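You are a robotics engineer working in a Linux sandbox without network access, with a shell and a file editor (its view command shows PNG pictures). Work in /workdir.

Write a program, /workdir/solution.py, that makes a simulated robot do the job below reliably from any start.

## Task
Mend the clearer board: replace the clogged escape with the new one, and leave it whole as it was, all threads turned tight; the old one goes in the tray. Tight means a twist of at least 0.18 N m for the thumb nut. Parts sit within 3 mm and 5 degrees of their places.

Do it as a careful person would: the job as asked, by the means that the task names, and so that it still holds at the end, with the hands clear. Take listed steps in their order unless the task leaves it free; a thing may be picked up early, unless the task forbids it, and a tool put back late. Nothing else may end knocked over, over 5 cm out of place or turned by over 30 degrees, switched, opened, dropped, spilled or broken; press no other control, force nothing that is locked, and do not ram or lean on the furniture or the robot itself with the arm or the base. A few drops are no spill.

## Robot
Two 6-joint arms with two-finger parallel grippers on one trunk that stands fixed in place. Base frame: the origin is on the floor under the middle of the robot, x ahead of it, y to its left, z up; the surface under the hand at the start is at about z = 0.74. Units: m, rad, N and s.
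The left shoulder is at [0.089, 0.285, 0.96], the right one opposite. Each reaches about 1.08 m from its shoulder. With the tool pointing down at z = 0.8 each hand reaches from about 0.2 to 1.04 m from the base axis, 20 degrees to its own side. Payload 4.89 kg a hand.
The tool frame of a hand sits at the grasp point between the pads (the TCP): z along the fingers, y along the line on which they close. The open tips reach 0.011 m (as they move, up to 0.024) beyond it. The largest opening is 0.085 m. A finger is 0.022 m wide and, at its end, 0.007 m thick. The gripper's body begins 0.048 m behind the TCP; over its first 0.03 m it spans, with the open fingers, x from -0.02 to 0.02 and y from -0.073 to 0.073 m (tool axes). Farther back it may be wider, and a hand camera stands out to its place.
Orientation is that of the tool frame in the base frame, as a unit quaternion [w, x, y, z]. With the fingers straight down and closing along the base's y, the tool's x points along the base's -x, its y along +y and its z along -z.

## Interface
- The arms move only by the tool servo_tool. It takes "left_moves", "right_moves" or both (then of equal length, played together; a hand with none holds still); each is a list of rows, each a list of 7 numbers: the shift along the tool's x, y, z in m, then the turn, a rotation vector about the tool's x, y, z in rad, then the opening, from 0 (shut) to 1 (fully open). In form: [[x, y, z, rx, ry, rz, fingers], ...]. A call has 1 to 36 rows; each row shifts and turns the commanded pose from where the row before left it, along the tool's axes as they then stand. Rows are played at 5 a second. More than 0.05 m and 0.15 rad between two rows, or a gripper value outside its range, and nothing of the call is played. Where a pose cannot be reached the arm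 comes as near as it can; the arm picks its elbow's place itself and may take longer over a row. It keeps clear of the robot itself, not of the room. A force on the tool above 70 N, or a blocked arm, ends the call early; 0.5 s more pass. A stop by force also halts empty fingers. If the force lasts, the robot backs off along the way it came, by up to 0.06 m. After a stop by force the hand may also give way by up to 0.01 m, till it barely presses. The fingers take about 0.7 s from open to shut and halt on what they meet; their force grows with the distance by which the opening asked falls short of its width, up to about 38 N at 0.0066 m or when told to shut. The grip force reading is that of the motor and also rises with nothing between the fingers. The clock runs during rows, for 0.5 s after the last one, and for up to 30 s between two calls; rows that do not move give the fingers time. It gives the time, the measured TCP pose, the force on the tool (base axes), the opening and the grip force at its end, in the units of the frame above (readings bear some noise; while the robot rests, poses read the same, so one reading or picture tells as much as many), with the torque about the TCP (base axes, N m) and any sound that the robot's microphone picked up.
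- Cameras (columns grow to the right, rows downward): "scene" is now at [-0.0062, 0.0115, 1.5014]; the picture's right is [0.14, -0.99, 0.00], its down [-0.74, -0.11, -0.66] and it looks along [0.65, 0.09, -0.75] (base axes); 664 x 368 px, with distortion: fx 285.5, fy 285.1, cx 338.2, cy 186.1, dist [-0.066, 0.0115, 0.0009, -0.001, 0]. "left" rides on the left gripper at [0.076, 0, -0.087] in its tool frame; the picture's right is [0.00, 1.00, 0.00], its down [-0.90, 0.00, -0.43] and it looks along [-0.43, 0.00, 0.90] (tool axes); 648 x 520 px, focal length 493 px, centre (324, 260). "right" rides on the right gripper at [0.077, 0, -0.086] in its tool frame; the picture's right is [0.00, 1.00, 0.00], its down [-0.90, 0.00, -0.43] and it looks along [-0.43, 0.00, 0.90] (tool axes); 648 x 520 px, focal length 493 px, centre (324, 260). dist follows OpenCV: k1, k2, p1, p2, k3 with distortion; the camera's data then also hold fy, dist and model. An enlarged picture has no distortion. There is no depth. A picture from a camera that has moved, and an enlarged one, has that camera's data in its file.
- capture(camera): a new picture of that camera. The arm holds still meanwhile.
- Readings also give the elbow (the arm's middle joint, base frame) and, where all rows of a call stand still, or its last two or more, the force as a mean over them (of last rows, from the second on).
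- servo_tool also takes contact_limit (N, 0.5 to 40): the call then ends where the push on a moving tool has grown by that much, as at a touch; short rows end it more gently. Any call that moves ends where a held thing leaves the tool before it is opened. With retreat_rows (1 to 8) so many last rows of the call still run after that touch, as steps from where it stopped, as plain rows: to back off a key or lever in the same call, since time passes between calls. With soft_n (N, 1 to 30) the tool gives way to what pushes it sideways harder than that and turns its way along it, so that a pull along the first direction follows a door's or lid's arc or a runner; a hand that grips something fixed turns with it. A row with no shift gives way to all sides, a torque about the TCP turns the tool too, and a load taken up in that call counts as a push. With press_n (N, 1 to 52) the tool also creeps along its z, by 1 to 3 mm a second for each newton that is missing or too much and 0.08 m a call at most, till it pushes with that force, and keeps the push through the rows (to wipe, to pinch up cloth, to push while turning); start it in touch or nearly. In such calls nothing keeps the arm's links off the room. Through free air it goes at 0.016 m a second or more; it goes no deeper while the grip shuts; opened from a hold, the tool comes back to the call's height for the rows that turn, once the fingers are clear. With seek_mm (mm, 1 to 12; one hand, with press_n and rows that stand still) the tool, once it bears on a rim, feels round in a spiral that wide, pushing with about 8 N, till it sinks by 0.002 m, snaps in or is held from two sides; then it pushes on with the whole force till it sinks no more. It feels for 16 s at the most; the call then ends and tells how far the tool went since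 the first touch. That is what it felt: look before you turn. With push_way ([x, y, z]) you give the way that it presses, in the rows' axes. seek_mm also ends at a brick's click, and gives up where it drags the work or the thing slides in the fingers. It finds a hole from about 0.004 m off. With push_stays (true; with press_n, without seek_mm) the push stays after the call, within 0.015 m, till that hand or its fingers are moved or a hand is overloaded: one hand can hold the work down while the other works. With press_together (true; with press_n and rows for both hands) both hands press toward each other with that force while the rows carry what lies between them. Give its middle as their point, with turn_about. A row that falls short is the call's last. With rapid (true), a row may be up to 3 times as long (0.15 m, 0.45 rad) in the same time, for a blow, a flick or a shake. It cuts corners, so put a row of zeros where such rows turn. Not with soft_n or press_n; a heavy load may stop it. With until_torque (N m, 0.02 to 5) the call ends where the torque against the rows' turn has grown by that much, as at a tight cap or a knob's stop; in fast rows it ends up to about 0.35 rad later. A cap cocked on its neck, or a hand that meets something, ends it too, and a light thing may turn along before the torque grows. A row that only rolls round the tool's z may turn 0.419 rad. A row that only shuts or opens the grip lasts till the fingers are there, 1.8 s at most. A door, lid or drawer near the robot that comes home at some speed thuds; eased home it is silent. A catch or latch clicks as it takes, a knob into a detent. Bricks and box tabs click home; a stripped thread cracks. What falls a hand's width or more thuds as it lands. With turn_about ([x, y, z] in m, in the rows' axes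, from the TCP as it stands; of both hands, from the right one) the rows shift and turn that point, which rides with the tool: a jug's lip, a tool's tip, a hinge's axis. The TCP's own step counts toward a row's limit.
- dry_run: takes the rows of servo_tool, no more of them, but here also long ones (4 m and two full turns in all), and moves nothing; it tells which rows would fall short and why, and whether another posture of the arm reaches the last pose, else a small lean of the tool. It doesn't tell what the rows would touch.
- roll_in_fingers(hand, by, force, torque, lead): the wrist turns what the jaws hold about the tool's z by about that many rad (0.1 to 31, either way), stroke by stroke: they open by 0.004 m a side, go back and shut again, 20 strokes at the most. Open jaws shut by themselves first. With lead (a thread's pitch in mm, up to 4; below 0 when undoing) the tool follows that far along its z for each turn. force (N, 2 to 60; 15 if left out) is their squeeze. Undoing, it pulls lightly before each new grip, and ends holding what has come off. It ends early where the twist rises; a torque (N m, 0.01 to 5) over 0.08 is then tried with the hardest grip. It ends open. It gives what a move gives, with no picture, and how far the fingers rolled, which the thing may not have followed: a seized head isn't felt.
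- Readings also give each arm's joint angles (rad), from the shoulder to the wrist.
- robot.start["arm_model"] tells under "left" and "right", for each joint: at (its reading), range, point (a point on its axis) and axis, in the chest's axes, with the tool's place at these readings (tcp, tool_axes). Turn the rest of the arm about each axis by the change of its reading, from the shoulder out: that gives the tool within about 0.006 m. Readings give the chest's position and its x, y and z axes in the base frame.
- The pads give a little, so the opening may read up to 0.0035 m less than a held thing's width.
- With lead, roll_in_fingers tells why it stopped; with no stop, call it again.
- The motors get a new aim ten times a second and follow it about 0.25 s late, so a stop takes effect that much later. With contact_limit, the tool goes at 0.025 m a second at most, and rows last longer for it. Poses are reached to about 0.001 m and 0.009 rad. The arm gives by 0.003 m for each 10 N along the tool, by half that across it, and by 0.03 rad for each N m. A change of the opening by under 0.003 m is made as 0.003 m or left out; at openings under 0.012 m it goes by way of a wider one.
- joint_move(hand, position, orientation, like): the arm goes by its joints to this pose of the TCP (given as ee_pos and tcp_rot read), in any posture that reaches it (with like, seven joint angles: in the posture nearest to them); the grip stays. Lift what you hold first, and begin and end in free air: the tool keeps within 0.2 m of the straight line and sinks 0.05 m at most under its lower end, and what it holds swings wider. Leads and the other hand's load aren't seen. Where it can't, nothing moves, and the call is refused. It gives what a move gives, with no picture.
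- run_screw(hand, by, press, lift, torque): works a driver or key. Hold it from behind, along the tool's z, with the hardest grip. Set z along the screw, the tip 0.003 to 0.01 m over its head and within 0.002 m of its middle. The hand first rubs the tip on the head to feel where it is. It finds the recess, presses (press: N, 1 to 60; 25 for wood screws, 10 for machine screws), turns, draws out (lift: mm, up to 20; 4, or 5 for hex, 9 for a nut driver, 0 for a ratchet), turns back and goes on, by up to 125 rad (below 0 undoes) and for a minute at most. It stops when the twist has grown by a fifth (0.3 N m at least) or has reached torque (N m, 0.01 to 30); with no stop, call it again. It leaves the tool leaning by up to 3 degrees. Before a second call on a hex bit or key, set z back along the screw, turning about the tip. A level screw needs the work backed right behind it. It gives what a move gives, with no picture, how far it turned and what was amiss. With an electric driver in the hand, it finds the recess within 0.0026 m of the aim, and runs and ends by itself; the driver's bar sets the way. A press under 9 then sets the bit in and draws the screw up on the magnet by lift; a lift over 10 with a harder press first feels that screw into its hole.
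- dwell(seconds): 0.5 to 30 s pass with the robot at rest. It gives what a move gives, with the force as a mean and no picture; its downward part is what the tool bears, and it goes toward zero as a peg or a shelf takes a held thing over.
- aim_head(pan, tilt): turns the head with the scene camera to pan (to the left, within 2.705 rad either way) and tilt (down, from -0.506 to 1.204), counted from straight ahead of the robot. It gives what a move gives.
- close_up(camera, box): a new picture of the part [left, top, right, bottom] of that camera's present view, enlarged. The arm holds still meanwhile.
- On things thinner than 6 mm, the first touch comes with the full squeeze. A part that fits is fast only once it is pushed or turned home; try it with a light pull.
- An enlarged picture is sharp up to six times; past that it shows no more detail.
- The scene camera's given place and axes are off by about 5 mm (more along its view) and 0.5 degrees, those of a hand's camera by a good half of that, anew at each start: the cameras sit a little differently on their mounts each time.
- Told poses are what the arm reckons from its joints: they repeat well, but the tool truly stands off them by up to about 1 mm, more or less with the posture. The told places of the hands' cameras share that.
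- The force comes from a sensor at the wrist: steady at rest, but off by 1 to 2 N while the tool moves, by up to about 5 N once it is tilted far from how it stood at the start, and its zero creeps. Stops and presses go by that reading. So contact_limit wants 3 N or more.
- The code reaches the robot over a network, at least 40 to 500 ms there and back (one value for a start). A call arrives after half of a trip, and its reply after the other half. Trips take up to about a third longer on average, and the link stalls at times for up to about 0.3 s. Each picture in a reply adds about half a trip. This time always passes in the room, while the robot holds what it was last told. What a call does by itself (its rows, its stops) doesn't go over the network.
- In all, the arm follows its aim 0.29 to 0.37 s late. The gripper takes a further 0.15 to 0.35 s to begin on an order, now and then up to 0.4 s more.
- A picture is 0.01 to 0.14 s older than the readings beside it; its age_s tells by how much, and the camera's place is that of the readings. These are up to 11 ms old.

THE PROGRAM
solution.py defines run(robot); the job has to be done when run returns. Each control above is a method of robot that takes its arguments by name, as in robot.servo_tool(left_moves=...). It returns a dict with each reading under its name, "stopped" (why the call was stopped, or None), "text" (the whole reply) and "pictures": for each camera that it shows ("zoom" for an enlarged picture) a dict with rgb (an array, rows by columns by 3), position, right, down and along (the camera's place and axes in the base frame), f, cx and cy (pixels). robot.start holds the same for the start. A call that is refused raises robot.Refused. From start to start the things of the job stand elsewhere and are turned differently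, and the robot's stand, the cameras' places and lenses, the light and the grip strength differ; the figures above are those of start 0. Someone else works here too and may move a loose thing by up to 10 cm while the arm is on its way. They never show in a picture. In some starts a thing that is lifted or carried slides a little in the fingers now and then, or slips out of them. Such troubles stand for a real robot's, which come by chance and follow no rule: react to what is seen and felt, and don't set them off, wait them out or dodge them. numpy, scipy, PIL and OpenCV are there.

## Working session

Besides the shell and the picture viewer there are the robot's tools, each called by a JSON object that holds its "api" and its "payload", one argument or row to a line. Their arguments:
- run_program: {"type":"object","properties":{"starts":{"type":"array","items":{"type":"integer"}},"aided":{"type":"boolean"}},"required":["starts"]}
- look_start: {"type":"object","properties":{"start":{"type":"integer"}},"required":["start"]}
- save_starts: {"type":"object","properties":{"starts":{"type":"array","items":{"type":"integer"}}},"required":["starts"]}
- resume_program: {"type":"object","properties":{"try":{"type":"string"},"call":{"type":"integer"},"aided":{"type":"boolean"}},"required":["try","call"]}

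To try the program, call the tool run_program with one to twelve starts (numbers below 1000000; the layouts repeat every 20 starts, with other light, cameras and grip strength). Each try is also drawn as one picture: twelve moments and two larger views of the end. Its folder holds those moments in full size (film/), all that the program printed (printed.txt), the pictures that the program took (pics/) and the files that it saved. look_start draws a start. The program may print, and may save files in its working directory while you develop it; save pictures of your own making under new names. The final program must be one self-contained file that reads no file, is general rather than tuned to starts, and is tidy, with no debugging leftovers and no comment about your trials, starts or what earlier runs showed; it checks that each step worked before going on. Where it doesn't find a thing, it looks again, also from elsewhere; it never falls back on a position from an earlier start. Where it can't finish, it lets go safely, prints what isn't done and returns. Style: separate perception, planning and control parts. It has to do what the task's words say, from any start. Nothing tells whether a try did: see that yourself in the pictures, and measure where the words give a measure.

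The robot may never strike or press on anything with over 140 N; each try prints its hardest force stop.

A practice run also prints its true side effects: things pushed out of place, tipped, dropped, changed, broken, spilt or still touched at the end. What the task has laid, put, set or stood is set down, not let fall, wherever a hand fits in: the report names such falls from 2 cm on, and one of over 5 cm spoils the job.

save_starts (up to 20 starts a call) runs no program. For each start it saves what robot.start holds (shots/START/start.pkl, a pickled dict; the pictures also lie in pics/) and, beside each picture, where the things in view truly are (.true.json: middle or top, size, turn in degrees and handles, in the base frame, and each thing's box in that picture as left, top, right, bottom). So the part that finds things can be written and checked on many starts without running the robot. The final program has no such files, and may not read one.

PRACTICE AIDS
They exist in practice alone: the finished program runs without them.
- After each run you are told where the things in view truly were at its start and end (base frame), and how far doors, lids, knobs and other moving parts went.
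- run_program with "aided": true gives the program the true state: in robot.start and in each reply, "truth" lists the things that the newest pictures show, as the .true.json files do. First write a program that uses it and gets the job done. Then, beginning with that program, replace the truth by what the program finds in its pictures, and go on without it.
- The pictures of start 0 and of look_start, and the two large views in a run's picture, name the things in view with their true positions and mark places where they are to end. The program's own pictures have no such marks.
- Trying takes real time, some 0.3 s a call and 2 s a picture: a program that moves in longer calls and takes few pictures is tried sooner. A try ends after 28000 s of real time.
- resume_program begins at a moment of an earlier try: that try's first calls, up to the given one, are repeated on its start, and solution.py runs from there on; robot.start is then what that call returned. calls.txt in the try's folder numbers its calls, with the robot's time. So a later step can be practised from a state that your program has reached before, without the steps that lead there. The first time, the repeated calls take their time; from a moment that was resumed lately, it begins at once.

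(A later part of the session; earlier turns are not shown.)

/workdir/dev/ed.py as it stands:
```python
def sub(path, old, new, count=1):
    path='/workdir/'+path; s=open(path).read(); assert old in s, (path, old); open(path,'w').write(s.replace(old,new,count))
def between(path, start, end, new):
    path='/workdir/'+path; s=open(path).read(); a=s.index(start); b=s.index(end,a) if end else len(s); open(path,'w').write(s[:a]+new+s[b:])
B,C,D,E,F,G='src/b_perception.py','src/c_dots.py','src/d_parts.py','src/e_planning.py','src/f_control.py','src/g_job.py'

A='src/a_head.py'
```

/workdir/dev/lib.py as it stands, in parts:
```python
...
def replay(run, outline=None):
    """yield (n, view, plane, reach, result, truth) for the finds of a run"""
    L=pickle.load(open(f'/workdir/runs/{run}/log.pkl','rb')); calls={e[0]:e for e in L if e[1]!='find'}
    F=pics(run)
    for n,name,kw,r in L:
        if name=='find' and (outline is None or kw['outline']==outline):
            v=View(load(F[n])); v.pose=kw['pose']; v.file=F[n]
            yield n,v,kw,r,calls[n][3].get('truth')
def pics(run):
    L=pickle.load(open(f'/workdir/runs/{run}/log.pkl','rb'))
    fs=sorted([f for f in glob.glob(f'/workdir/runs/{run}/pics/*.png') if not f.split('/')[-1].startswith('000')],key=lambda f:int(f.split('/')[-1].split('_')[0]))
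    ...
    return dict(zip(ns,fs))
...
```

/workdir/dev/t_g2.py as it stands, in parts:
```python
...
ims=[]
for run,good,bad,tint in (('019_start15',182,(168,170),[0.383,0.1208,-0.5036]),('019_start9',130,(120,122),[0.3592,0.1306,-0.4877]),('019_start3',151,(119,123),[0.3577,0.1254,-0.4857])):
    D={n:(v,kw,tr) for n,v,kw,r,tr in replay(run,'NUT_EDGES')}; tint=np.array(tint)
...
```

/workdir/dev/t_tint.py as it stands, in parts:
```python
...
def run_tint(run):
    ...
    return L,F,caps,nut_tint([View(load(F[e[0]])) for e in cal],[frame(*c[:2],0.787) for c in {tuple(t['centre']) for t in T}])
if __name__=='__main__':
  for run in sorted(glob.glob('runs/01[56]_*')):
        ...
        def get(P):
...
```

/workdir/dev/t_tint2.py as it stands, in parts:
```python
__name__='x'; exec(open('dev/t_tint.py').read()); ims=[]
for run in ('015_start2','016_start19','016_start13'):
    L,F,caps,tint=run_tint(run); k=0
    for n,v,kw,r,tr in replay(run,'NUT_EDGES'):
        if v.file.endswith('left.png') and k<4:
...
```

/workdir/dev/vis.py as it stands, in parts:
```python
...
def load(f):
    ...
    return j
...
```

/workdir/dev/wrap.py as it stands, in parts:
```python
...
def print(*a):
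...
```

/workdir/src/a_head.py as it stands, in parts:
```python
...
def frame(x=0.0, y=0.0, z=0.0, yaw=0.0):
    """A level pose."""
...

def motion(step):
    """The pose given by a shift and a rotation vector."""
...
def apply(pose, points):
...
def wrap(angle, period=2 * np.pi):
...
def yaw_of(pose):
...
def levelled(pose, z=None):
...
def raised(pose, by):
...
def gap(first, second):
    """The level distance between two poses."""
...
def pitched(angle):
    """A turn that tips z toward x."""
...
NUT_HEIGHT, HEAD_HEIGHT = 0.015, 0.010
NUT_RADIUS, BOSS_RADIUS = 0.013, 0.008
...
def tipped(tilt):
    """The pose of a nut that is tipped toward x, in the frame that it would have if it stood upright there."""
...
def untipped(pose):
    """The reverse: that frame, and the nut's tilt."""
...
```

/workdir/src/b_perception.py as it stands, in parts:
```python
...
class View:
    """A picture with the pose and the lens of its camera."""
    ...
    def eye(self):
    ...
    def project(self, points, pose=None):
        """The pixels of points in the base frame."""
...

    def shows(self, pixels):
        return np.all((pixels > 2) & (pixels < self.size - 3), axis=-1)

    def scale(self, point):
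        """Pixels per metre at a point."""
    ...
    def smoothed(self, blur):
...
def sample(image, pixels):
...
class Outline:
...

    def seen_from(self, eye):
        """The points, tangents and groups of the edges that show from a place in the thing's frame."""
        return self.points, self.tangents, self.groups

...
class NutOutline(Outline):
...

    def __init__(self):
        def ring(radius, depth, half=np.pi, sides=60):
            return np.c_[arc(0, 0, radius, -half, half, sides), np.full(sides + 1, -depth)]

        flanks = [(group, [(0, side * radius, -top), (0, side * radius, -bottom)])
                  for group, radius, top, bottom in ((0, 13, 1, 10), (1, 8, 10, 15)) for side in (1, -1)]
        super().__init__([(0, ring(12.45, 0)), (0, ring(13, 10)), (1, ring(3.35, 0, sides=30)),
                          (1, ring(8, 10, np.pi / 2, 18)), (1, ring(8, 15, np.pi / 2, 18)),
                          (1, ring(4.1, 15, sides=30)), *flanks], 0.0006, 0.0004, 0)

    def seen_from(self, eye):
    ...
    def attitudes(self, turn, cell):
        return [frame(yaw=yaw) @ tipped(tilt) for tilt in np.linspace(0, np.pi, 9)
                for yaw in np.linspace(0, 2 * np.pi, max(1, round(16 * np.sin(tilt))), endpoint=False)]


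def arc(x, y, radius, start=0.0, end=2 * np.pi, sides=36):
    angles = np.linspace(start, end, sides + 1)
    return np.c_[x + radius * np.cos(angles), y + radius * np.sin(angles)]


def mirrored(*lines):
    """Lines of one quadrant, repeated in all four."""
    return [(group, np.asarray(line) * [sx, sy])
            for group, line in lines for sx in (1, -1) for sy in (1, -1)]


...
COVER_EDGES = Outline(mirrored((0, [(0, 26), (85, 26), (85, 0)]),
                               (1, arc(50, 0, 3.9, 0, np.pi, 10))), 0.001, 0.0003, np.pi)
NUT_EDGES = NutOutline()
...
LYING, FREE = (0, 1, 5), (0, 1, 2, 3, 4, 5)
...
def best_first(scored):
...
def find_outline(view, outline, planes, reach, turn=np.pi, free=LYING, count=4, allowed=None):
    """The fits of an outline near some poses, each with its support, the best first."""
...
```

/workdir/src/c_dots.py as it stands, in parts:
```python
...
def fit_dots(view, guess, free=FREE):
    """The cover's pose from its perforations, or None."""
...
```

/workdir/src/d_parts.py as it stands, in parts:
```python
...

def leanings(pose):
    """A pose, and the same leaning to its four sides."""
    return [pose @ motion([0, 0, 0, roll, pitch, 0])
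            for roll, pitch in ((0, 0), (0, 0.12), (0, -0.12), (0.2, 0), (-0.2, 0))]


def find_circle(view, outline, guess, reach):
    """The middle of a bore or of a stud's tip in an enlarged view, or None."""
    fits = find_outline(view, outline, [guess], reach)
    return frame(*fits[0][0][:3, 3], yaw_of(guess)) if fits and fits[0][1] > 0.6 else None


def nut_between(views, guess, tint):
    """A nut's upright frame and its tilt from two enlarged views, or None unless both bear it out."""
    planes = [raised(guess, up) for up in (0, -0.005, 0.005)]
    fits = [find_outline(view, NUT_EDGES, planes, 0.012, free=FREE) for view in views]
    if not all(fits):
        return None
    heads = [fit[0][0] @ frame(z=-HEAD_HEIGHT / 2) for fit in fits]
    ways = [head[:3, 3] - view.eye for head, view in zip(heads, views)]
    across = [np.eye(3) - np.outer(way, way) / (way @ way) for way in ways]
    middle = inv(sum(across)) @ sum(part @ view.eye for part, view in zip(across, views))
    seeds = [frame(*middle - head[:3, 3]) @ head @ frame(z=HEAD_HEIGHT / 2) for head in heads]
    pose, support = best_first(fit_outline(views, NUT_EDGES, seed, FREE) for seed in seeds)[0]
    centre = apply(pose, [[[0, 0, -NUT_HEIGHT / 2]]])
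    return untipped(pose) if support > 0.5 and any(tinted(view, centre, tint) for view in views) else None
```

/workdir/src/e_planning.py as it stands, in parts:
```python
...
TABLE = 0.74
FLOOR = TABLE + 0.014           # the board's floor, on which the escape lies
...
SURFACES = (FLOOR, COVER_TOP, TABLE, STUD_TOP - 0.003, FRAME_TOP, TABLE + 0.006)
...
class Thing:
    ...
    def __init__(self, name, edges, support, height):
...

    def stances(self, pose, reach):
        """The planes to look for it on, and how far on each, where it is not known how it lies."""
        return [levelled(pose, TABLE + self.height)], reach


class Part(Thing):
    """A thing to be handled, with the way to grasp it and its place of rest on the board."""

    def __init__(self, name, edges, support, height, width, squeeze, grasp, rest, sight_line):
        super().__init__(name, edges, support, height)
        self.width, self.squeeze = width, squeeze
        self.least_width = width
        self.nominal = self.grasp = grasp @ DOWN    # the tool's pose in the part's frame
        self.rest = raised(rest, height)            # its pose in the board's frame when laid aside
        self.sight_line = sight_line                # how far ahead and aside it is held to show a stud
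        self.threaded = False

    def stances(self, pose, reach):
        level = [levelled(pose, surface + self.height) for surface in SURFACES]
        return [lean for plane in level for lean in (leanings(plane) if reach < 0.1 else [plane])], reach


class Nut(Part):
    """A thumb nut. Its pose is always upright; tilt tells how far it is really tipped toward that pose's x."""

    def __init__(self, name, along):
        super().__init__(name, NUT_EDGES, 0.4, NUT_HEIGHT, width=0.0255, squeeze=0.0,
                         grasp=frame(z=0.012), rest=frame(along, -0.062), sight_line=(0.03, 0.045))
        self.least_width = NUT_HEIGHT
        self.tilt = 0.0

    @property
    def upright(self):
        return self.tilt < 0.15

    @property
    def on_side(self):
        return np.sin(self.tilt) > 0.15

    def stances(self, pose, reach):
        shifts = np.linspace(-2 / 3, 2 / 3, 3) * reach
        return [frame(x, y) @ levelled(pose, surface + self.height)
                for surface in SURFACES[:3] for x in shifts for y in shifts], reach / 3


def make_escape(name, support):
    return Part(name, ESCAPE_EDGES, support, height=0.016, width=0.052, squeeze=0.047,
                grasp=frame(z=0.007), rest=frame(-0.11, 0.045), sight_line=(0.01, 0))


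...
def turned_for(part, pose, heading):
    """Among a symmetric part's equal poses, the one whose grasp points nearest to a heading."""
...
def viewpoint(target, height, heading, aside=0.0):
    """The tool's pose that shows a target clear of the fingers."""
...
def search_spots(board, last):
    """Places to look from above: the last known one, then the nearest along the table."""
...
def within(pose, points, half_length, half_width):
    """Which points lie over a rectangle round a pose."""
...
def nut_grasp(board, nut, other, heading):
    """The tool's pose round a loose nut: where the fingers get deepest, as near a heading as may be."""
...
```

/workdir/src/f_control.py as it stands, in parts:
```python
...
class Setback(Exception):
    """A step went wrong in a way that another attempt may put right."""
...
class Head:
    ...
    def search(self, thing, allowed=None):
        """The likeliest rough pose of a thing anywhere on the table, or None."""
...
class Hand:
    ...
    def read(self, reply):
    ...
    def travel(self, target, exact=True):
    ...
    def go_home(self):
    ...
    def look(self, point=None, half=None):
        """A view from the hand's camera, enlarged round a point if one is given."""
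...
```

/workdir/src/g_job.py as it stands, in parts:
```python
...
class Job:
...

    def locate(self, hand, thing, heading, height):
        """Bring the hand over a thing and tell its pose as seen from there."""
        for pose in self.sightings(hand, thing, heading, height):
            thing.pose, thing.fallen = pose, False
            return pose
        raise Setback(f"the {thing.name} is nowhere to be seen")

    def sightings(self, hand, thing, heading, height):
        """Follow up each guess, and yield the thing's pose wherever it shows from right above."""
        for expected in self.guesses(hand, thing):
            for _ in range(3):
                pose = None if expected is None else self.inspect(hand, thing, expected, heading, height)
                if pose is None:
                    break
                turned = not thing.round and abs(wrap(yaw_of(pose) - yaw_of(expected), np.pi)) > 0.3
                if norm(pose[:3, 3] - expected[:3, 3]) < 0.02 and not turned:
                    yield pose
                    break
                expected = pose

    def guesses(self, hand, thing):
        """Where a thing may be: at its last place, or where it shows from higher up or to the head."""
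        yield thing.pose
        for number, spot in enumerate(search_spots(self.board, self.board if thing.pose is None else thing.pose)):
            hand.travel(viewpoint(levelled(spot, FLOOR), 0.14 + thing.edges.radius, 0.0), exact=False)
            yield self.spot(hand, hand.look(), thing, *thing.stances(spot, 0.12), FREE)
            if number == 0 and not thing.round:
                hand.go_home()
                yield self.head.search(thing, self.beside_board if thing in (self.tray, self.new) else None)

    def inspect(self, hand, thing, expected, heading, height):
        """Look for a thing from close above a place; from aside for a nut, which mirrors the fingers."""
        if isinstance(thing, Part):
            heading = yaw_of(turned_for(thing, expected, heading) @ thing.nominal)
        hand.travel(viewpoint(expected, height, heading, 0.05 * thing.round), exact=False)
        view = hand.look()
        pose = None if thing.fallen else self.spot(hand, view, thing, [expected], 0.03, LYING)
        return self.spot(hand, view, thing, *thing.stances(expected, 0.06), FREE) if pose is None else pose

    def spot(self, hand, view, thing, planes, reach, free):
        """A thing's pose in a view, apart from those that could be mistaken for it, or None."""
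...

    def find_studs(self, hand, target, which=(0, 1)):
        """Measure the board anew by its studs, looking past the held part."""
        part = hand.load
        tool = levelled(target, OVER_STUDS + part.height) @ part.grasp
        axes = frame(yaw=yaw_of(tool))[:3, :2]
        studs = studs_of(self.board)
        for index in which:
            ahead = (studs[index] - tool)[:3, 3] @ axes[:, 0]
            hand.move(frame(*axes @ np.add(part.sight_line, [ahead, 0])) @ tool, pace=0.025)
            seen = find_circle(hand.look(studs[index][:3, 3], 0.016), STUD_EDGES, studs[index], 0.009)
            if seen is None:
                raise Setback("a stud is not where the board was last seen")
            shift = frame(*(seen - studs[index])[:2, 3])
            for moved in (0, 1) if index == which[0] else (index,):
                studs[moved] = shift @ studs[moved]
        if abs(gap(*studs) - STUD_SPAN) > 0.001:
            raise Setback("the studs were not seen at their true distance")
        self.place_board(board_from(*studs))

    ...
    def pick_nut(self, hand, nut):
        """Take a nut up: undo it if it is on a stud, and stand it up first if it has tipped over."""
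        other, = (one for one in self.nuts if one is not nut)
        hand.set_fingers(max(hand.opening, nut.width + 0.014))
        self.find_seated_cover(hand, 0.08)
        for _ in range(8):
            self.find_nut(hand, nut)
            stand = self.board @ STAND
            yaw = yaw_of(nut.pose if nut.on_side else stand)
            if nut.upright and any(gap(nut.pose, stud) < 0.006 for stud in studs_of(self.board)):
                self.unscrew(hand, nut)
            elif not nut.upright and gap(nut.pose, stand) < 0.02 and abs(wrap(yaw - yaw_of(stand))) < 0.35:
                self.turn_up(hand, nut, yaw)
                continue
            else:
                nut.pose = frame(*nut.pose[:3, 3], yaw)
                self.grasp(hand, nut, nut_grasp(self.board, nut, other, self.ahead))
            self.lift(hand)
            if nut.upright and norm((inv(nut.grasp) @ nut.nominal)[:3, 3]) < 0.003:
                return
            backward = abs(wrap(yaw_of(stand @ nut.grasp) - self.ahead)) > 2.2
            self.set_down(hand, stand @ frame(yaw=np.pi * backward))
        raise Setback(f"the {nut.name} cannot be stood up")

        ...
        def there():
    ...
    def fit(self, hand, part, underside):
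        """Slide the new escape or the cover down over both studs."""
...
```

View /workdir/pics/m.png

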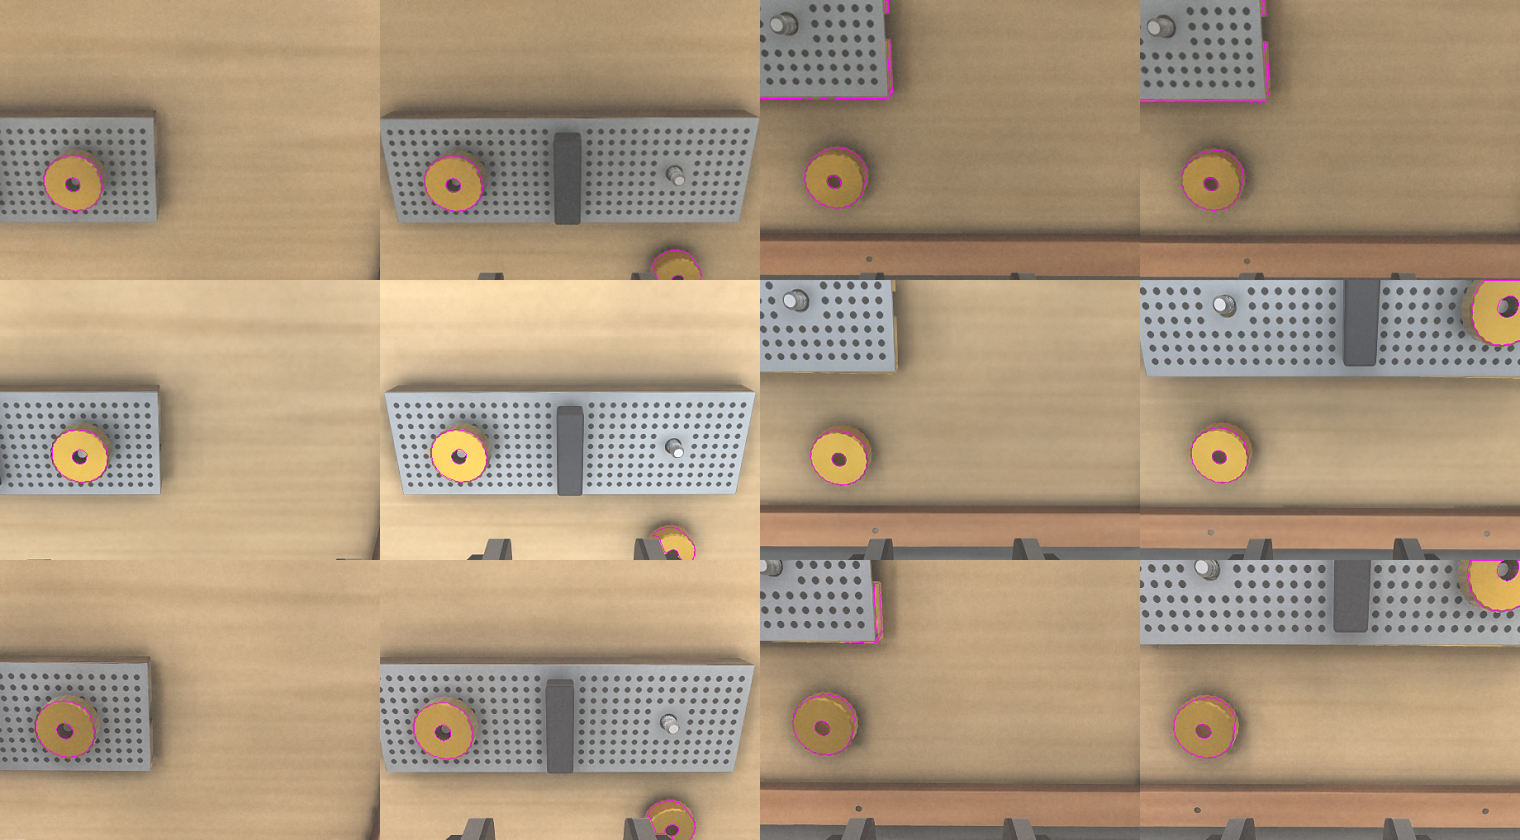

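```bash
cd /workdir; cat > /tmp/e4.py <<'EOF'
exec(open('/workdir/dev/ed.py').read())
open('/workdir/'+D,'w').write('''def leanings(pose):
    """A pose, and the same leaning to its four sides."""
    return [pose @ motion([0, 0, 0, roll, pitch, 0])
            for roll, pitch in ((0, 0), (0, 0.12), (0, -0.12), (0.2, 0), (-0.2, 0))]


def sight(view, thing, planes, reach, turn=np.pi, free=LYING, allowed=None):
    """A flat thing's best-supported pose near any of some poses, or None."""
    dotted = fit_dots(view, planes[0], free) if thing.edges is COVER_EDGES else None
    if dotted is not None:
        return dotted
    fits = find_outline(view, thing.edges, planes, reach, turn, free, allowed=allowed)
    return fits[0][0] if fits and fits[0][1] > thing.support else None


def find_circle(view, outline, guess, reach):
    """The middle of a bore or of a stud's tip in an enlarged view, or None."""
    fits = find_outline(view, outline, [guess], reach)
    return frame(*fits[0][0][:3, 3], yaw_of(guess)) if fits and fits[0][1] > 0.6 else None


def apart(view, points, pose):
    """Which points do not show at the same place in a picture as a pose."""
    shift = view.project(points) - view.project(pose[:3, 3])
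    return norm(shift, axis=-1) > 0.013 * view.scale(pose[:3, 3])


def tints(rgb):
    """Colours apart from their brightness."""
    logs = np.log(np.maximum(rgb, 0) + 8)
    return logs - logs.mean(-1, keepdims=True)


def nut_tint(views, poses):
    """The tint that the tops of upright nuts show in some views."""
    points = np.concatenate([apply(pose, ring(0.008, 0)) for pose in poses])
    pixels = [view.project(points) for view in views]
    colours = [sample(view.rgb, spots[None])[0][view.shows(spots)] for view, spots in zip(views, pixels)]
    return np.median(tints(np.concatenate(colours)), axis=0)


def tinted(view, tint):
    """Per pixel, 1 where a tint shows and 0 elsewhere."""
    shades = tints(view.smoothed(1.0))
    along = shades @ tint / (tint @ tint)
    across = norm(shades - along[..., None] * tint, axis=2) / norm(tint)
    return (along - across > 0.68).astype(np.float32)


def nut_places(view, tint, near):
    """Where a tint shows broadly enough for a nut, taken to be as high as a pose; the nearest first."""
    side = int(0.014 * view.scale(near[:3, 3])) | 1
    cores = cv2.blur(tinted(view, tint), (side, side)) > 0.55
    ways = map(view.ray, cv2.connectedComponentsWithStats(cores.astype(np.uint8))[3][1:])
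    places = [frame(*view.eye + way * (near[2, 3] - view.eye[2]) / way[2]) for way in ways]
    return sorted(places, key=lambda place: gap(place, near))


def crossing(views, poses):
    """Where the sight lines from some views through some poses meet."""
    ways = [pose[:3, 3] - view.eye for view, pose in zip(views, poses)]
    across = [np.eye(3) - np.outer(way, way) / (way @ way) for way in ways]
    return inv(sum(across)) @ sum(part @ view.eye for part, view in zip(across, views))


def nut_cover(view, pose):
    """Which pixels a nut would cover."""
    image = np.zeros(view.size[::-1], np.uint8)
    for radius, depths in ((NUT_RADIUS, (0, HEAD_HEIGHT)), (BOSS_RADIUS, (HEAD_HEIGHT, NUT_HEIGHT))):
        rims = view.project(apply(pose, np.concatenate([ring(radius, depth) for depth in depths])))
        cv2.fillConvexPoly(image, cv2.convexHull(rims.astype(np.int32)), 1)
    return image > 0


def nuts_by_shape(views, tint, middle):
    """The poses about a middle in which a nut would best cover the patches of its tint."""
    masks = [tinted(view, tint) - 0.5 for view in views]
    poses = [frame(*middle, yaw) @ pitched(tilt) @ frame(z=0.0063) for yaw, tilt in directions(12)]
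    scores = [sum(mask[nut_cover(view, pose)].sum() for view, mask in zip(views, masks)) for pose in poses]
    return [pose for pose, _ in best_first(zip(poses, scores))[:6]]


def nuts_by_edges(views, middle):
    """The poses that a nut's edges suggest in each view alone, set where the views' sight lines meet."""
    planes = [frame(*middle + [0, 0, up]) for up in (0, 0.005)]
    fits = [find_outline(view, NUT_EDGES, planes, 0.007, free=FREE, count=2) for view in views]
    if not all(fits):
        return []
    heads = [fit[0][0] @ frame(z=-HEAD_HEIGHT / 2) for fit in fits]
    middle = crossing(views, heads)
    return [frame(*middle - head[:3, 3]) @ head @ frame(z=HEAD_HEIGHT / 2) for head in heads]


def nut_between(views, tint, guess):
    """A nut's upright frame and its tilt from two enlarged views, or None unless both bear it out."""
    places = [nut_places(view, tint, guess) for view in views]
    if not all(places):
        return None
    middle = crossing(views, [found[0] for found in places])
    seeds = nuts_by_edges(views, middle) + nuts_by_shape(views, tint, middle)
    pose, support = best_first(fit_outline(views, NUT_EDGES, seed, FREE) for seed in seeds)[0]
    filled = max(tinted(view, tint)[nut_cover(view, pose)].sum() / max(nut_cover(view, pose).sum(), 1)
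                 for view in views)
    return untipped(pose) if support > 0.5 and filled > 0.6 else None


''')
between(B,'    def __init__(self):\n        def ring(','    def seen_from(self, eye):\n        way','''    def __init__(self):
        flanks = [(group, [(0, side * radius, -top), (0, side * radius, -bottom)])
                  for group, radius, top, bottom in ((0, 13, 1, 10), (1, 8, 10, 15)) for side in (1, -1)]
        super().__init__([(0, ring(12.45, 0)), (0, ring(13, 10)), (1, ring(3.35, 0, sides=30)),
                          (1, ring(8, 10, np.pi / 2, 18)), (1, ring(8, 15, np.pi / 2, 18)),
                          (1, ring(4.1, 15, sides=30)), *flanks], 0.0006, 0.0004, 0)

''')
between(B,'''        return [frame(yaw=yaw) @ tipped(tilt) for tilt''','def arc(','''        return [frame(yaw=yaw) @ tipped(tilt) for yaw, tilt in directions(8)]


def directions(steps):
    """Yaws and tilts spread evenly over a sphere, with so many steps from pole to pole."""
    return [(yaw, tilt) for tilt in np.linspace(0, np.pi, steps + 1)
            for yaw in np.linspace(0, 2 * np.pi, max(1, round(2 * steps * np.sin(tilt))), endpoint=False)]


''')
sub(B,'def mirrored(','''def ring(radius, depth, half=np.pi, sides=60):
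    return np.c_[arc(0, 0, radius, -half, half, sides), np.full(sides + 1, -depth)]


def mirrored(''')
sub(B,'''    def shows(self''','''    def ray(self, pixel):
        """The way in which a pixel looks, distortion aside."""
        return self.pose[:3, :3] @ np.r_[(pixel - self.centre) / self.focal, 1]

    def shows(self''')
between(E,'''
    def stances(self, pose, reach):
        shifts''','\n\ndef make_escape','')
sub(E,'NUT_EDGES, 0.4,','NUT_EDGES, 0.5,')
between(G,'    def locate(','    def find_studs(','''    def locate(self, hand, thing, heading, height):
        """Bring the hand over a flat thing and tell its pose as seen from there."""
        for expected in self.guesses(hand, thing):
            for _ in range(3):
                pose = None if expected is None else self.inspect(hand, thing, expected, heading, height)
                if pose is None:
                    break
                turn = wrap(yaw_of(pose) - yaw_of(expected), np.pi)
                if norm(pose[:3, 3] - expected[:3, 3]) < 0.02 and abs(turn) < 0.3:
                    thing.pose, thing.fallen = pose, False
                    return pose
                expected = pose
        raise Setback(f"the {thing.name} is nowhere to be seen")

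    def guesses(self, hand, thing):
        """Where a thing may be: at its last place, or where it shows from higher up or to the head."""
        yield thing.pose
        for number, spot in enumerate(search_spots(self.board, self.board if thing.pose is None else thing.pose)):
            hand.travel(viewpoint(levelled(spot, FLOOR), 0.14 + thing.edges.radius, 0.0), exact=False)
            yield self.spot(hand.look(), thing, thing.stances(spot, leaning=False), 0.12, FREE)
            if number == 0:
                hand.go_home()
                yield self.head.search(thing, self.beside_board if thing in (self.tray, self.new) else None)

    def inspect(self, hand, thing, expected, heading, height):
        """Look for a thing from close above a place."""
        if isinstance(thing, Part):
            heading = yaw_of(turned_for(thing, expected, heading) @ thing.nominal)
        hand.travel(viewpoint(expected, height, heading), exact=False)
        view = hand.look()
        pose = None if thing.fallen else self.spot(view, thing, [expected], 0.03, LYING)
        return self.spot(view, thing, thing.stances(expected, leaning=True), 0.06, FREE) if pose is None else pose

    def twin_of(self, thing):
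        """The other part that looks like this one, if there is one."""
        return next((part for part in self.parts if part is not thing and part.edges is thing.edges), None)

    def spot(self, view, thing, planes, reach, free):
        """A thing's pose in a view, apart from its twin, or None."""
        twin = self.twin_of(thing)
        allowed = None if twin is None or twin.pose is None else lambda points: apart(view, points, twin.pose)
        return sight(view, thing, planes, reach, free=free if isinstance(thing, Part) else LYING, allowed=allowed)

    def find_nut(self, hand, nut):
        """Look round for a nut's tint; measure where it is and how it is tilted from two sides."""
        twin = raised(self.twin_of(nut).pose, -HEAD_HEIGHT / 2)
        last = raised(nut.pose, -HEAD_HEIGHT / 2)
        for number, spot in enumerate([last] + search_spots(self.board, last)):
            hand.travel(viewpoint(levelled(spot, last[2, 3]), 0.16 if number else 0.085, self.ahead, 0.05), exact=False)
            view = hand.look()
            places = [place for place in nut_places(view, hand.brass, last)
                      if apart(view, place[:3, 3], twin) and within(self.board, place[:3, 3], 0.4, 0.2)]
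            for place in places[:3]:
                views = []
                for aside in (0.05, -0.05):
                    hand.travel(viewpoint(place, 0.085, self.ahead + (0, 0.8, -0.8)[number % 3], aside), exact=False)
                    views.append(hand.look(place[:3, 3], 0.035))
                found = nut_between(views, hand.brass, place)
                if found is not None and gap(found[0], twin) > 0.012:
                    nut.pose, nut.tilt = found
                    return
        raise Setback(f"the {nut.name} is nowhere to be seen")

''')
sub(G,'''        other, = (one for one in self.nuts if one is not nut)
''','')
sub(G,'nut_grasp(self.board, nut, other, self.ahead)','nut_grasp(self.board, nut, self.twin_of(nut), self.ahead)')
between(E,'''    def stances(self, pose, reach):
        """The planes''','\n\nclass Part','''    def stances(self, pose, leaning):
        """The planes to look for it on, where it is not known how it lies."""
        return [levelled(pose, TABLE + self.height)]
''')
between(E,'''    def stances(self, pose, reach):
        level''','\n\nclass Nut','''    def stances(self, pose, leaning):
        level = [levelled(pose, surface + self.height) for surface in SURFACES]
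        return [lean for plane in level for lean in leanings(plane)] if leaning else level
''')
EOF
python3 /tmp/e4.py
cat > dev/t_nb.py <<'EOF'
__name__='x'; exec(open('dev/t_tint.py').read()); __name__='__main__'
from multiprocessing import Pool
def items(run):
    tint=run_tint(run)[3]
    A=list(replay(run,'NUT_EDGES'))
    Z=[(n,v,kw,tr) for n,v,kw,r,tr in A if abs(kw['reach']-0.012)<1e-6]
    F=pics(run); ks=sorted(F)
    for a,b in zip(Z[::2],Z[1::2]):
        v=View(load(F[ks[ks.index(a[0])-1]])); v.pose=a[1].pose; a=(a[0],v,*a[2:])
        yield run,a[0],[a[1],b[1]],raised(a[2]['plane'],-0.005),[t for t in (a[3] or [])+(b[3] or []) if t['name'].startswith('thumb')],tint
    D={n:(v,tr) for n,v,kw,r,tr in A}
    for a,b in {'019_start15':[(168,172),(170,182)],'019_start9':[(120,126),(122,130),(124,126)],'019_start3':[(119,127),(123,131)]}.get(run,[]):
        T=[t for t in D[a][1] if t['name'].startswith('thumb') and t.get('tilt')]
        yield run,-a,[D[a][0],D[b][0]],frame(*T[0]['centre']),T,tint
data=[d for run in sys.argv[1:] for d in items(run)]
_f=fit_outline; S=[]
def fit_outline(v,*a):
    r=_f(v,*a)
    if len(v)==2: S.append(r)
    return r
def job(k):
    run,n,views,g,T,tint=data[k]; S.clear(); t0=time.process_time(); r=nut_between(views,tint,g)
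    p=best_first(S)[0][0] if S else g
    c=apply(p,[0,0,-.0075]); t=min(T,key=lambda t:norm(c-t['centre'])) if T else None
    fill=[round(float(tinted(v,tint)[nut_cover(v,p)].mean()),2) for v in views]
    return '%s %d %s fill %s tilt %s true %s err %s %.1fs'%(run[4:],n,[int(100*s) for _,s in S],fill,r and round(np.degrees(r[1])),t and t.get('tilt'),t and np.round((c-t['centre'])*1e3,1),time.process_time()-t0)
with Pool(2) as P: print('\n'.join(P.map(job,range(len(data)))))
EOF
time python3 dev/t_nb.py 019_start15 019_start9 019_start3 018_start6 018_start7 018_start15 2>&1 | head -90
```

```text
/workdir/dev/t_nb.py:25: RuntimeWarning: Mean of empty slice.
  fill=[round(float(tinted(v,tint)[nut_cover(v,p)].mean()),2) for v in views]
numpy/_core/_methods.py:144: RuntimeWarning: invalid value encountered in divide
  ret = ret.dtype.type(ret / rcount)
start15 50 [93, 93, 26, 23, 34, 26, 6, 2] fill [0.76, 0.76] tilt 2 true 0 err [-1.4  0.  -0.6] 1.9s
start15 110 [93, 93, 93, 16, 20, 93, 24, 17] fill [0.84, 0.84] tilt 180 true 180 err [-1.5 -0.7 -0.4] 1.7s
start15 127 [94, 94, 94, 22, 13, 4, 20, 94] fill [0.84, 0.83] tilt 180 true 180 err [-1.3  0.  -0.2] 1.7s
start15 141 [29, 6, 23, 34, 14, 9, 22, 9] fill [0.56, 0.63] tilt None true 90 err [-3.3  0.2  4.6] 1.9s
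start15 155 [98, 98, 2, 1, 2, 0, 5, 2] fill [0.86, 0.87] tilt 2 true 0 err [-0.9 -0.2 -0.8] 1.8s
start15 220 [] fill [0.0, 0.0] tilt None true 90 err [261.5  23.8  -8.5] 0.1s
start15 256 [] fill [0.0, 0.0] tilt None true 90 err [260.3  41.1  -6.2] 0.1s
start15 296 [] fill [0.0, 0.0] tilt None true 90 err [259.3  21.2  -5.3] 0.1s
start15 332 [] fill [0.0, 0.0] tilt None true 90 err [261.   39.7  -7. ] 0.1s
start15 346 [] fill [0.0, 0.0] tilt None true 90 err [261.7  40.   -8.8] 0.1s
start15 -168 [82, 83, 83, 83, 83, 20, 17, 26] fill [0.72, 0.57] tilt 91 true 90 err [ 0.1 -0.1 -1.2] 1.7s
start15 -170 [81, 85, 83, 83, 85, 26, 22, 18] fill [0.54, 0.61] tilt 91 true 90 err [-0.8  0.1 -0.3] 1.8s
start9 47 [88, 88, 27, 32, 18, 10, 17, 4] fill [0.76, 0.77] tilt 2 true 0 err [-0.1  1.5 -0.5] 1.9s
start9 107 [94, 94, 28, 6, 5, 5, 20, 15] fill [0.8, 0.79] tilt 2 true 0 err [ 0.1  1.6 -0.5] 1.8s
start9 148 [] fill [0.0, 0.0] tilt None true 0 err [  84.2 -134.8  -26.5] 0.1s
start9 202 [] fill [0.0, 0.0] tilt None true 0 err [ 196.7 -191.8   -8.8] 0.1s
start9 258 [] fill [0.0, 0.0] tilt None true 0 err [ 192.2 -195.3  -25.2] 0.1s
start9 266 [] fill [0.0, 0.0] tilt None true 0 err [ 191.4 -195.2  -27.2] 0.1s
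start9 284 [] fill [0.0, 0.0] tilt None true 90 err [-134.6  -34.4   21.4] 0.1s
start9 304 [] fill [0.0, 0.0] tilt None true 0 err [ 191.9 -195.   -24.1] 0.1s
start9 312 [] fill [0.0, 0.0] tilt None true 0 err [ 192.  -195.1  -26.1] 0.1s
start9 328 [] fill [0.0, 0.0] tilt None true 90 err [-130.8  -59.9   16.9] 0.1s
start9 348 [] fill [0.0, 0.0] tilt None true 0 err [ 196.1 -196.6  -22.5] 0.1s
start9 356 [] fill [0.0, 0.0] tilt None true 0 err [ 190.7 -195.2  -30.3] 0.1s
start9 394 [] fill [0.0, 0.0] tilt None true 0 err [ 193.8 -196.   -24.5] 0.1s
start9 402 [] fill [0.0, 0.0] tilt None true 0 err [ 192.4 -195.7  -27.8] 0.1s
start9 -120 [0, 0, 0, 0, 0, 0] fill [nan, 0.0] tilt None true 90 err [-82.9  74.  185.3] 1.6s
start9 -122 [16, 81, 19, 81, 81, 37, 24, 80] fill [0.46, 0.52] tilt None true 90 err [-0.4  1.2  0.4] 1.8s
start9 -124 [0, 0, 0, 0, 0, 0] fill [nan, 0.0] tilt None true 90 err [-61.3  67.9 155.7] 0.9s
start3 46 [91, 90, 20, 16, 11, 16, 14, 0] fill [0.76, 0.75] tilt 2 true 0 err [ 1.8 -0.2 -0.5] 1.9s
start3 106 [94, 94, 20, 18, 26, 30, 4, 27] fill [0.78, 0.78] tilt 2 true 0 err [ 2.2 -0.7 -0.9] 1.9s
start3 311 [] fill [0.0, 0.0] tilt None true 0 err [-25.4 -18.8 -31.1] 0.1s
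start3 -119 [60, 63, 0, 0, 0, 2, 5, 13] fill [0.61, 0.79] tilt 17 true 19 err [ 2.  -0.5 -1.1] 1.7s
start3 -123 [60, 60, 11, 11, 15, 15, 0, 20] fill [0.6, 0.32] tilt 16 true 19 err [ 2.  -0.5 -0.9] 1.8s
start6 36 [91, 91, 25, 30, 23, 13, 26, 1] fill [0.77, 0.77] tilt 2 true 0 err [-1.1  0.9 -0.7] 1.9s
start6 95 [93, 93, 2, 4, 5, 5, 5, 5] fill [0.87, 0.84] tilt 2 true 0 err [-1.1  1.3 -0.5] 1.8s
start6 116 [] fill [0.0, 0.0] tilt None true 0 err [-54.2 100.4 -31.6] 0.1s
start6 163 [4, 13, 2, 6, 14, 2, 16, 2] fill [0.67, 0.45] tilt None true 90 err [-104.5  206.9  -33.9] 1.8s
start6 196 [8, 0, 8, 6, 10, 14, 8, 2] fill [0.36, 0.38] tilt None true 90 err [-98.3 209.4  -7.7] 1.8s
start6 229 [6, 13, 13, 6, 13, 12, 12, 6] fill [0.36, 0.41] tilt None true 90 err [-93.3 209.9 -15. ] 1.8s
start6 258 [1, 0, 13, 9, 0, 16, 12, 12] fill [0.62, 0.46] tilt None true 90 err [-103.   205.7  -34.9] 1.7s
start6 279 [] fill [0.0, 0.0] tilt None true 90 err [-17.   93.4 -39.8] 0.1s
start6 288 [74, 23, 14, 14, 16, 19, 72, 9] fill [0.66, 0.76] tilt 90 true 90 err [-1.2  0.8 -0.1] 1.9s
start6 303 [16, 28, 36, 19, 14, 14, 12, 34] fill [0.62, 0.79] tilt None true 90 err [-2.8  0.7  4.4] 1.9s
start6 316 [94, 95, 2, 0, 2, 6, 1, 10] fill [0.88, 0.87] tilt 2 true 0 err [-1.1  0.5 -0.6] 1.8s
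start6 334 [40, 80, 18, 20, 80, 80, 7, 18] fill [0.8, 0.75] tilt 90 true 90 err [-0.7  1.  -0.6] 1.8s
start6 348 [25, 31, 80, 1, 80, 16, 22, 22] fill [0.65, 0.75] tilt 90 true 90 err [-1.5  0.9  0.2] 1.8s
start6 362 [36, 80, 81, 14, 81, 15, 18, 17] fill [0.68, 0.73] tilt 90 true 90 err [-1.3  1.   0.3] 1.8s
start6 376 [87, 87, 87, 5, 87, 16, 13, 29] fill [0.65, 0.74] tilt 90 true 90 err [-1.2  1.3 -0.3] 1.8s
start6 390 [29, 87, 86, 16, 86, 13, 27, 27] fill [0.66, 0.75] tilt 90 true 90 err [-0.8  0.5  0. ] 1.8s
start6 404 [28, 87, 83, 10, 83, 24, 11, 30] fill [0.66, 0.73] tilt 90 true 90 err [-1.2  1.4 -0.3] 1.8s
start6 418 [29, 78, 78, 17, 78, 17, 13, 20] fill [0.66, 0.73] tilt 90 true 90 err [-0.7  1.2 -0.4] 1.8s
start6 432 [30, 74, 74, 5, 74, 17, 15, 23] fill [0.66, 0.76] tilt 90 true 90 err [-0.9  0.5 -0.2] 1.8s
start7 36 [75, 75, 21, 25, 13, 20, 28, 10] fill [0.76, 0.77] tilt 3 true 0 err [1.2 0.8 0.1] 1.8s
start7 95 [88, 91, 4, 4, 4, 5, 2, 4] fill [0.92, 0.93] tilt 1 true 0 err [ 1.8  0.4 -0.5] 1.7s
start7 112 [90, 90, 4, 4, 2, 5, 4, 4] fill [0.92, 0.93] tilt 1 true 0 err [ 1.5  0.8 -0.5] 1.8s
start7 129 [] fill [0.0, 0.0] tilt None true 0 err [ 35.  118.5 -26.8] 0.1s
start7 138 [74, 74, 70, 69, 73, 71, 75, 17] fill [0.86, 0.92] tilt 91 true 90 err [ 2.   0.8 -1.9] 1.8s
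start7 153 [80, 80, 79, 34, 79, 12, 21, 21] fill [0.92, 0.85] tilt 90 true 90 err [ 1.9  0.7 -1.6] 1.8s
start7 166 [86, 86, 5, 5, 4, 5, 4, 5] fill [0.92, 0.93] tilt 1 true 0 err [ 1.1  0.9 -0.5] 1.8s
start7 171 [88, 88, 8, 2, 5, 5, 2, 5] fill [0.92, 0.92] tilt 2 true 0 err [ 1.   0.7 -0. ] 1.9s
start7 189 [83, 83, 83, 83, 4, 2, 83, 0] fill [0.74, 0.91] tilt 38 true 37 err [ 0.7  0.4 -0.8] 1.8s
start7 204 [92, 91, 9, 1, 4, 4, 4, 4] fill [0.92, 0.92] tilt 1 true 0 err [ 1.7  0.8 -0.3] 1.8s
start7 222 [87, 87, 5, 5, 1, 2, 6, 2] fill [0.92, 0.93] tilt 1 true 0 err [ 1.6  0.6 -0.9] 1.8s
start7 240 [81, 84, 6, 4, 5, 1, 4, 5] fill [0.91, 0.92] tilt 3 true 0 err [0.7 1.1 0.5] 1.8s
start7 294 [80, 81, 23, 20, 11, 28, 25, 18] fill [0.77, 0.78] tilt 1 true 0 err [ 1.4  0.5 -0.9] 1.8s
start7 320 [78, 79, 29, 23, 13, 14, 23, 0] fill [0.77, 0.77] tilt 3 true 0 err [ 1.1  0.1 -0.2] 1.9s
start15 36 [92, 91, 27, 27, 11, 19, 10, 29] fill [0.77, 0.77] tilt 2 true 0 err [-1.4 -0.3 -0.8] 1.9s
start15 95 [93, 93, 20, 93, 93, 5, 93, 17] fill [0.84, 0.84] tilt 180 true 180 err [-1.  -0.3 -0.5] 1.7s
start15 110 [94, 94, 94, 2, 20, 20, 94, 94] fill [0.84, 0.84] tilt 180 true 180 err [-1.6 -0.1 -0.4] 1.7s
start15 123 [26, 26, 22, 30, 12, 6, 21, 28] fill [0.57, 0.63] tilt None true 90 err [-2.7 -0.1  4.4] 1.9s
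start15 136 [91, 91, 4, 2, 0, 1, 4, 1] fill [0.86, 0.87] tilt 2 true 0 err [-1.  -0.3 -0.9] 1.9s
start15 154 [63, 63, 60, 62, 67, 63, 60, 8] fill [0.81, 0.85] tilt 89 true 90 err [-0.9  0.  -0.7] 1.8s
start15 169 [27, 6, 22, 34, 8, 20, 14, 26] fill [0.55, 0.62] tilt None true 90 err [-3.   0.5  4.8] 1.8s
start15 182 [96, 95, 2, 4, 1, 0, 1, 8] fill [0.85, 0.86] tilt 2 true 0 err [-1.4 -0.2 -0.5] 1.8s
start15 200 [96, 96, 0, 13, 21, 30, 21, 10] fill [0.79, 0.79] tilt 2 true 0 err [-1.1 -0.6 -0.5] 1.9s
start15 217 [95, 95, 2, 1, 2, 0, 4, 2] fill [0.85, 0.86] tilt 2 true 0 err [-1.4 -0.2 -0.7] 1.9s
start15 234 [88, 89, 4, 19, 6, 4, 2, 23] fill [0.81, 0.78] tilt 39 true 38 err [-1.3 -0.7 -0.9] 1.8s
start15 248 [89, 89, 21, 10, 0, 16, 5, 1] fill [0.84, 0.82] tilt 14 true 14 err [-0.5 -0.4 -0.2] 1.8s
start15 262 [93, 92, 15, 16, 8, 0, 1, 1] fill [0.84, 0.81] tilt 14 true 14 err [-0.6 -0.3 -0.3] 1.8s
start15 276 [93, 92, 21, 11, 1, 11, 0, 0] fill [0.84, 0.81] tilt 14 true 14 err [-0.7 -0.2 -0.2] 1.8s
start15 290 [90, 90, 30, 2, 1, 6, 5, 6] fill [0.83, 0.84] tilt 2 true 0 err [-1.7 -0.2  0. ] 1.8s
start15 308 [93, 93, 2, 1, 2, 0, 5, 2] fill [0.85, 0.87] tilt 2 true 0 err [-0.7 -0.8 -0.9] 1.8s
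start15 360 [89, 88, 27, 25, 19, 30, 13, 25] fill [0.77, 0.77] tilt 2 true 0 err [-1.1  0.  -0.9] 1.8s
start15 386 [92, 91, 25, 27, 21, 28, 6, 12] fill [0.77, 0.76] tilt 2 true 0 err [-0.9 -0.4 -0.6] 1.8s
real	1m11.548s
user	2m6.100s
sys	0m0.856s
```

```bash
cd /workdir; cat > dev/t_nb2.py <<'EOF'
src=open('dev/t_nb.py').read(); exec(src[:src.index('_f=fit_outline')])
import copy
ROUGH=copy.copy(NUT_EDGES); ROUGH.slack=0.001
def keep(d):
    run,n,views,g,T,tint=d
    return T and min(gap(g,frame(*t['centre'])) for t in T)<0.012 and n not in (-120,-124)
data=[d for d in data if keep(d)]
def job(k):
    run,n,views,g,T,tint=data[k]; t=min(T,key=lambda t:gap(g,frame(*t['centre'])))
    if not t.get('tilt') and k%3: return None
    middle=crossing(views,[nut_places(v,tint,g)[0] for v in views])
    def go(seeds,rough):
        if rough: seeds=[fit_outline(views,ROUGH,s,FREE)[0] for s in seeds]
        return [int(100*fit_outline(views,NUT_EDGES,s,FREE)[1]) for s in seeds]
    sh=nuts_by_shape(views,tint,middle)
    # on the rim, and on either face
    fixed=[frame(*middle-[0,0,0.002],yaw)@pitched(tilt)@frame(z=0.0055) for yaw,tilt in directions(4)]
    f=go(fixed,True); o=go(sh,True); m=max(f+o)
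    return '%s %d tilt %s dz %.1f shape %s rough-shape %s fixed26: best %d hits %d'%(run[4:],n,t.get('tilt'),1e3*(middle[2]-t['centre'][2]),max(go(sh,False)),o,max(f),sum(np.array(f)>m-8))
with Pool(2) as P: print('\n'.join(filter(None,P.map(job,range(len(data))))))
EOF
time python3 dev/t_nb2.py 019_start15 019_start9 019_start3 018_start6 018_start7 018_start15 2>&1 | head -60
```

```text
start15 50 tilt 0 dz 6.0 shape 34 rough-shape [29, 14, 31, 16, 62, 10] fixed26: best 63 hits 5
start15 110 tilt 180 dz -0.6 shape 93 rough-shape [93, 20, 22, 93, 24, 22] fixed26: best 93 hits 1
start15 127 tilt 180 dz -0.3 shape 94 rough-shape [94, 24, 24, 24, 24, 94] fixed26: best 94 hits 1
start15 141 tilt 90 dz 9.9 shape 34 rough-shape [19, 86, 16, 10, 33, 86] fixed26: best 86 hits 2
start15 -168 tilt 90 dz 6.7 shape 83 rough-shape [84, 84, 83, 22, 84, 26] fixed26: best 85 hits 2
start15 -170 tilt 90 dz -0.6 shape 85 rough-shape [81, 84, 82, 34, 17, 10] fixed26: best 83 hits 2
start9 -122 tilt 90 dz 4.1 shape 81 rough-shape [81, 81, 81, 17, 16, 81] fixed26: best 81 hits 1
start3 -119 tilt 19 dz 1.9 shape 13 rough-shape [1, 16, 5, 11, 0, 16] fixed26: best 63 hits 3
start3 -123 tilt 19 dz -10.8 shape 20 rough-shape [60, 21, 12, 60, 10, 60] fixed26: best 25 hits 0
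start6 95 tilt 0 dz 3.9 shape 5 rough-shape [8, 5, 4, 4, 2, 4] fixed26: best 93 hits 3
start6 288 tilt 90 dz 3.1 shape 72 rough-shape [10, 21, 22, 13, 74, 10] fixed26: best 74 hits 1
start6 303 tilt 90 dz 8.5 shape 36 rough-shape [81, 81, 17, 81, 14, 81] fixed26: best 81 hits 2
start6 316 tilt 0 dz 3.1 shape 10 rough-shape [0, 0, 5, 5, 0, 4] fixed26: best 95 hits 2
start6 334 tilt 90 dz 1.9 shape 80 rough-shape [8, 21, 80, 80, 10, 80] fixed26: best 81 hits 2
start6 348 tilt 90 dz 1.8 shape 80 rough-shape [80, 81, 81, 29, 80, 22] fixed26: best 81 hits 2
start6 362 tilt 90 dz 2.8 shape 81 rough-shape [81, 80, 81, 25, 21, 23] fixed26: best 80 hits 2
start6 376 tilt 90 dz 2.0 shape 87 rough-shape [87, 4, 87, 29, 25, 19] fixed26: best 87 hits 2
start6 390 tilt 90 dz 2.0 shape 86 rough-shape [87, 87, 87, 12, 88, 26] fixed26: best 87 hits 2
start6 404 tilt 90 dz 1.9 shape 83 rough-shape [84, 84, 84, 9, 83, 19] fixed26: best 84 hits 2
start6 418 tilt 90 dz 2.1 shape 78 rough-shape [78, 78, 78, 8, 17, 21] fixed26: best 78 hits 2
start6 432 tilt 90 dz 1.9 shape 74 rough-shape [73, 73, 74, 12, 25, 13] fixed26: best 74 hits 2
start7 36 tilt 0 dz 6.2 shape 28 rough-shape [18, 26, 18, 6, 18, 77] fixed26: best 77 hits 6
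start7 138 tilt 90 dz -0.2 shape 75 rough-shape [74, 74, 74, 74, 71, 12] fixed26: best 74 hits 1
start7 153 tilt 90 dz 3.1 shape 79 rough-shape [80, 80, 80, 79, 23, 23] fixed26: best 79 hits 2
start7 171 tilt 0 dz 3.1 shape 8 rough-shape [2, 2, 4, 2, 4, 2] fixed26: best 88 hits 4
start7 189 tilt 37 dz -0.2 shape 83 rough-shape [83, 83, 4, 2, 83, 0] fixed26: best 83 hits 2
start7 222 tilt 0 dz 2.0 shape 6 rough-shape [9, 8, 4, 6, 4, 8] fixed26: best 88 hits 7
start7 320 tilt 0 dz 6.0 shape 29 rough-shape [20, 5, 6, 17, 14, 13] fixed26: best 79 hits 5
start15 95 tilt 180 dz -0.5 shape 93 rough-shape [18, 93, 93, 24, 93, 17] fixed26: best 93 hits 1
start15 110 tilt 180 dz -0.5 shape 94 rough-shape [94, 22, 22, 25, 94, 94] fixed26: best 94 hits 1
start15 123 tilt 90 dz 9.8 shape 30 rough-shape [21, 85, 8, 85, 85, 85] fixed26: best 85 hits 1
start15 154 tilt 90 dz -0.7 shape 67 rough-shape [63, 63, 63, 63, 63, 63] fixed26: best 63 hits 1
start15 169 tilt 90 dz 10.2 shape 34 rough-shape [20, 85, 9, 32, 85, 85] fixed26: best 85 hits 2
start15 200 tilt 0 dz 5.0 shape 30 rough-shape [4, 18, 23, 30, 25, 9] fixed26: best 96 hits 4
start15 234 tilt 38 dz 4.2 shape 23 rough-shape [11, 13, 0, 0, 4, 6] fixed26: best 89 hits 6
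start15 248 tilt 14 dz 6.3 shape 21 rough-shape [15, 15, 5, 88, 5, 4] fixed26: best 89 hits 5
start15 262 tilt 14 dz 6.2 shape 16 rough-shape [13, 13, 93, 8, 8, 2] fixed26: best 93 hits 5
start15 276 tilt 14 dz 6.3 shape 21 rough-shape [10, 13, 6, 92, 6, 4] fixed26: best 93 hits 5
start15 290 tilt 0 dz 4.6 shape 30 rough-shape [42, 1, 2, 6, 1, 6] fixed26: best 90 hits 3
start15 386 tilt 0 dz 5.9 shape 28 rough-shape [31, 27, 16, 29, 60, 9] fixed26: best 63 hits 5
real	2m25.344s
user	4m13.408s
sys	0m0.840s
```

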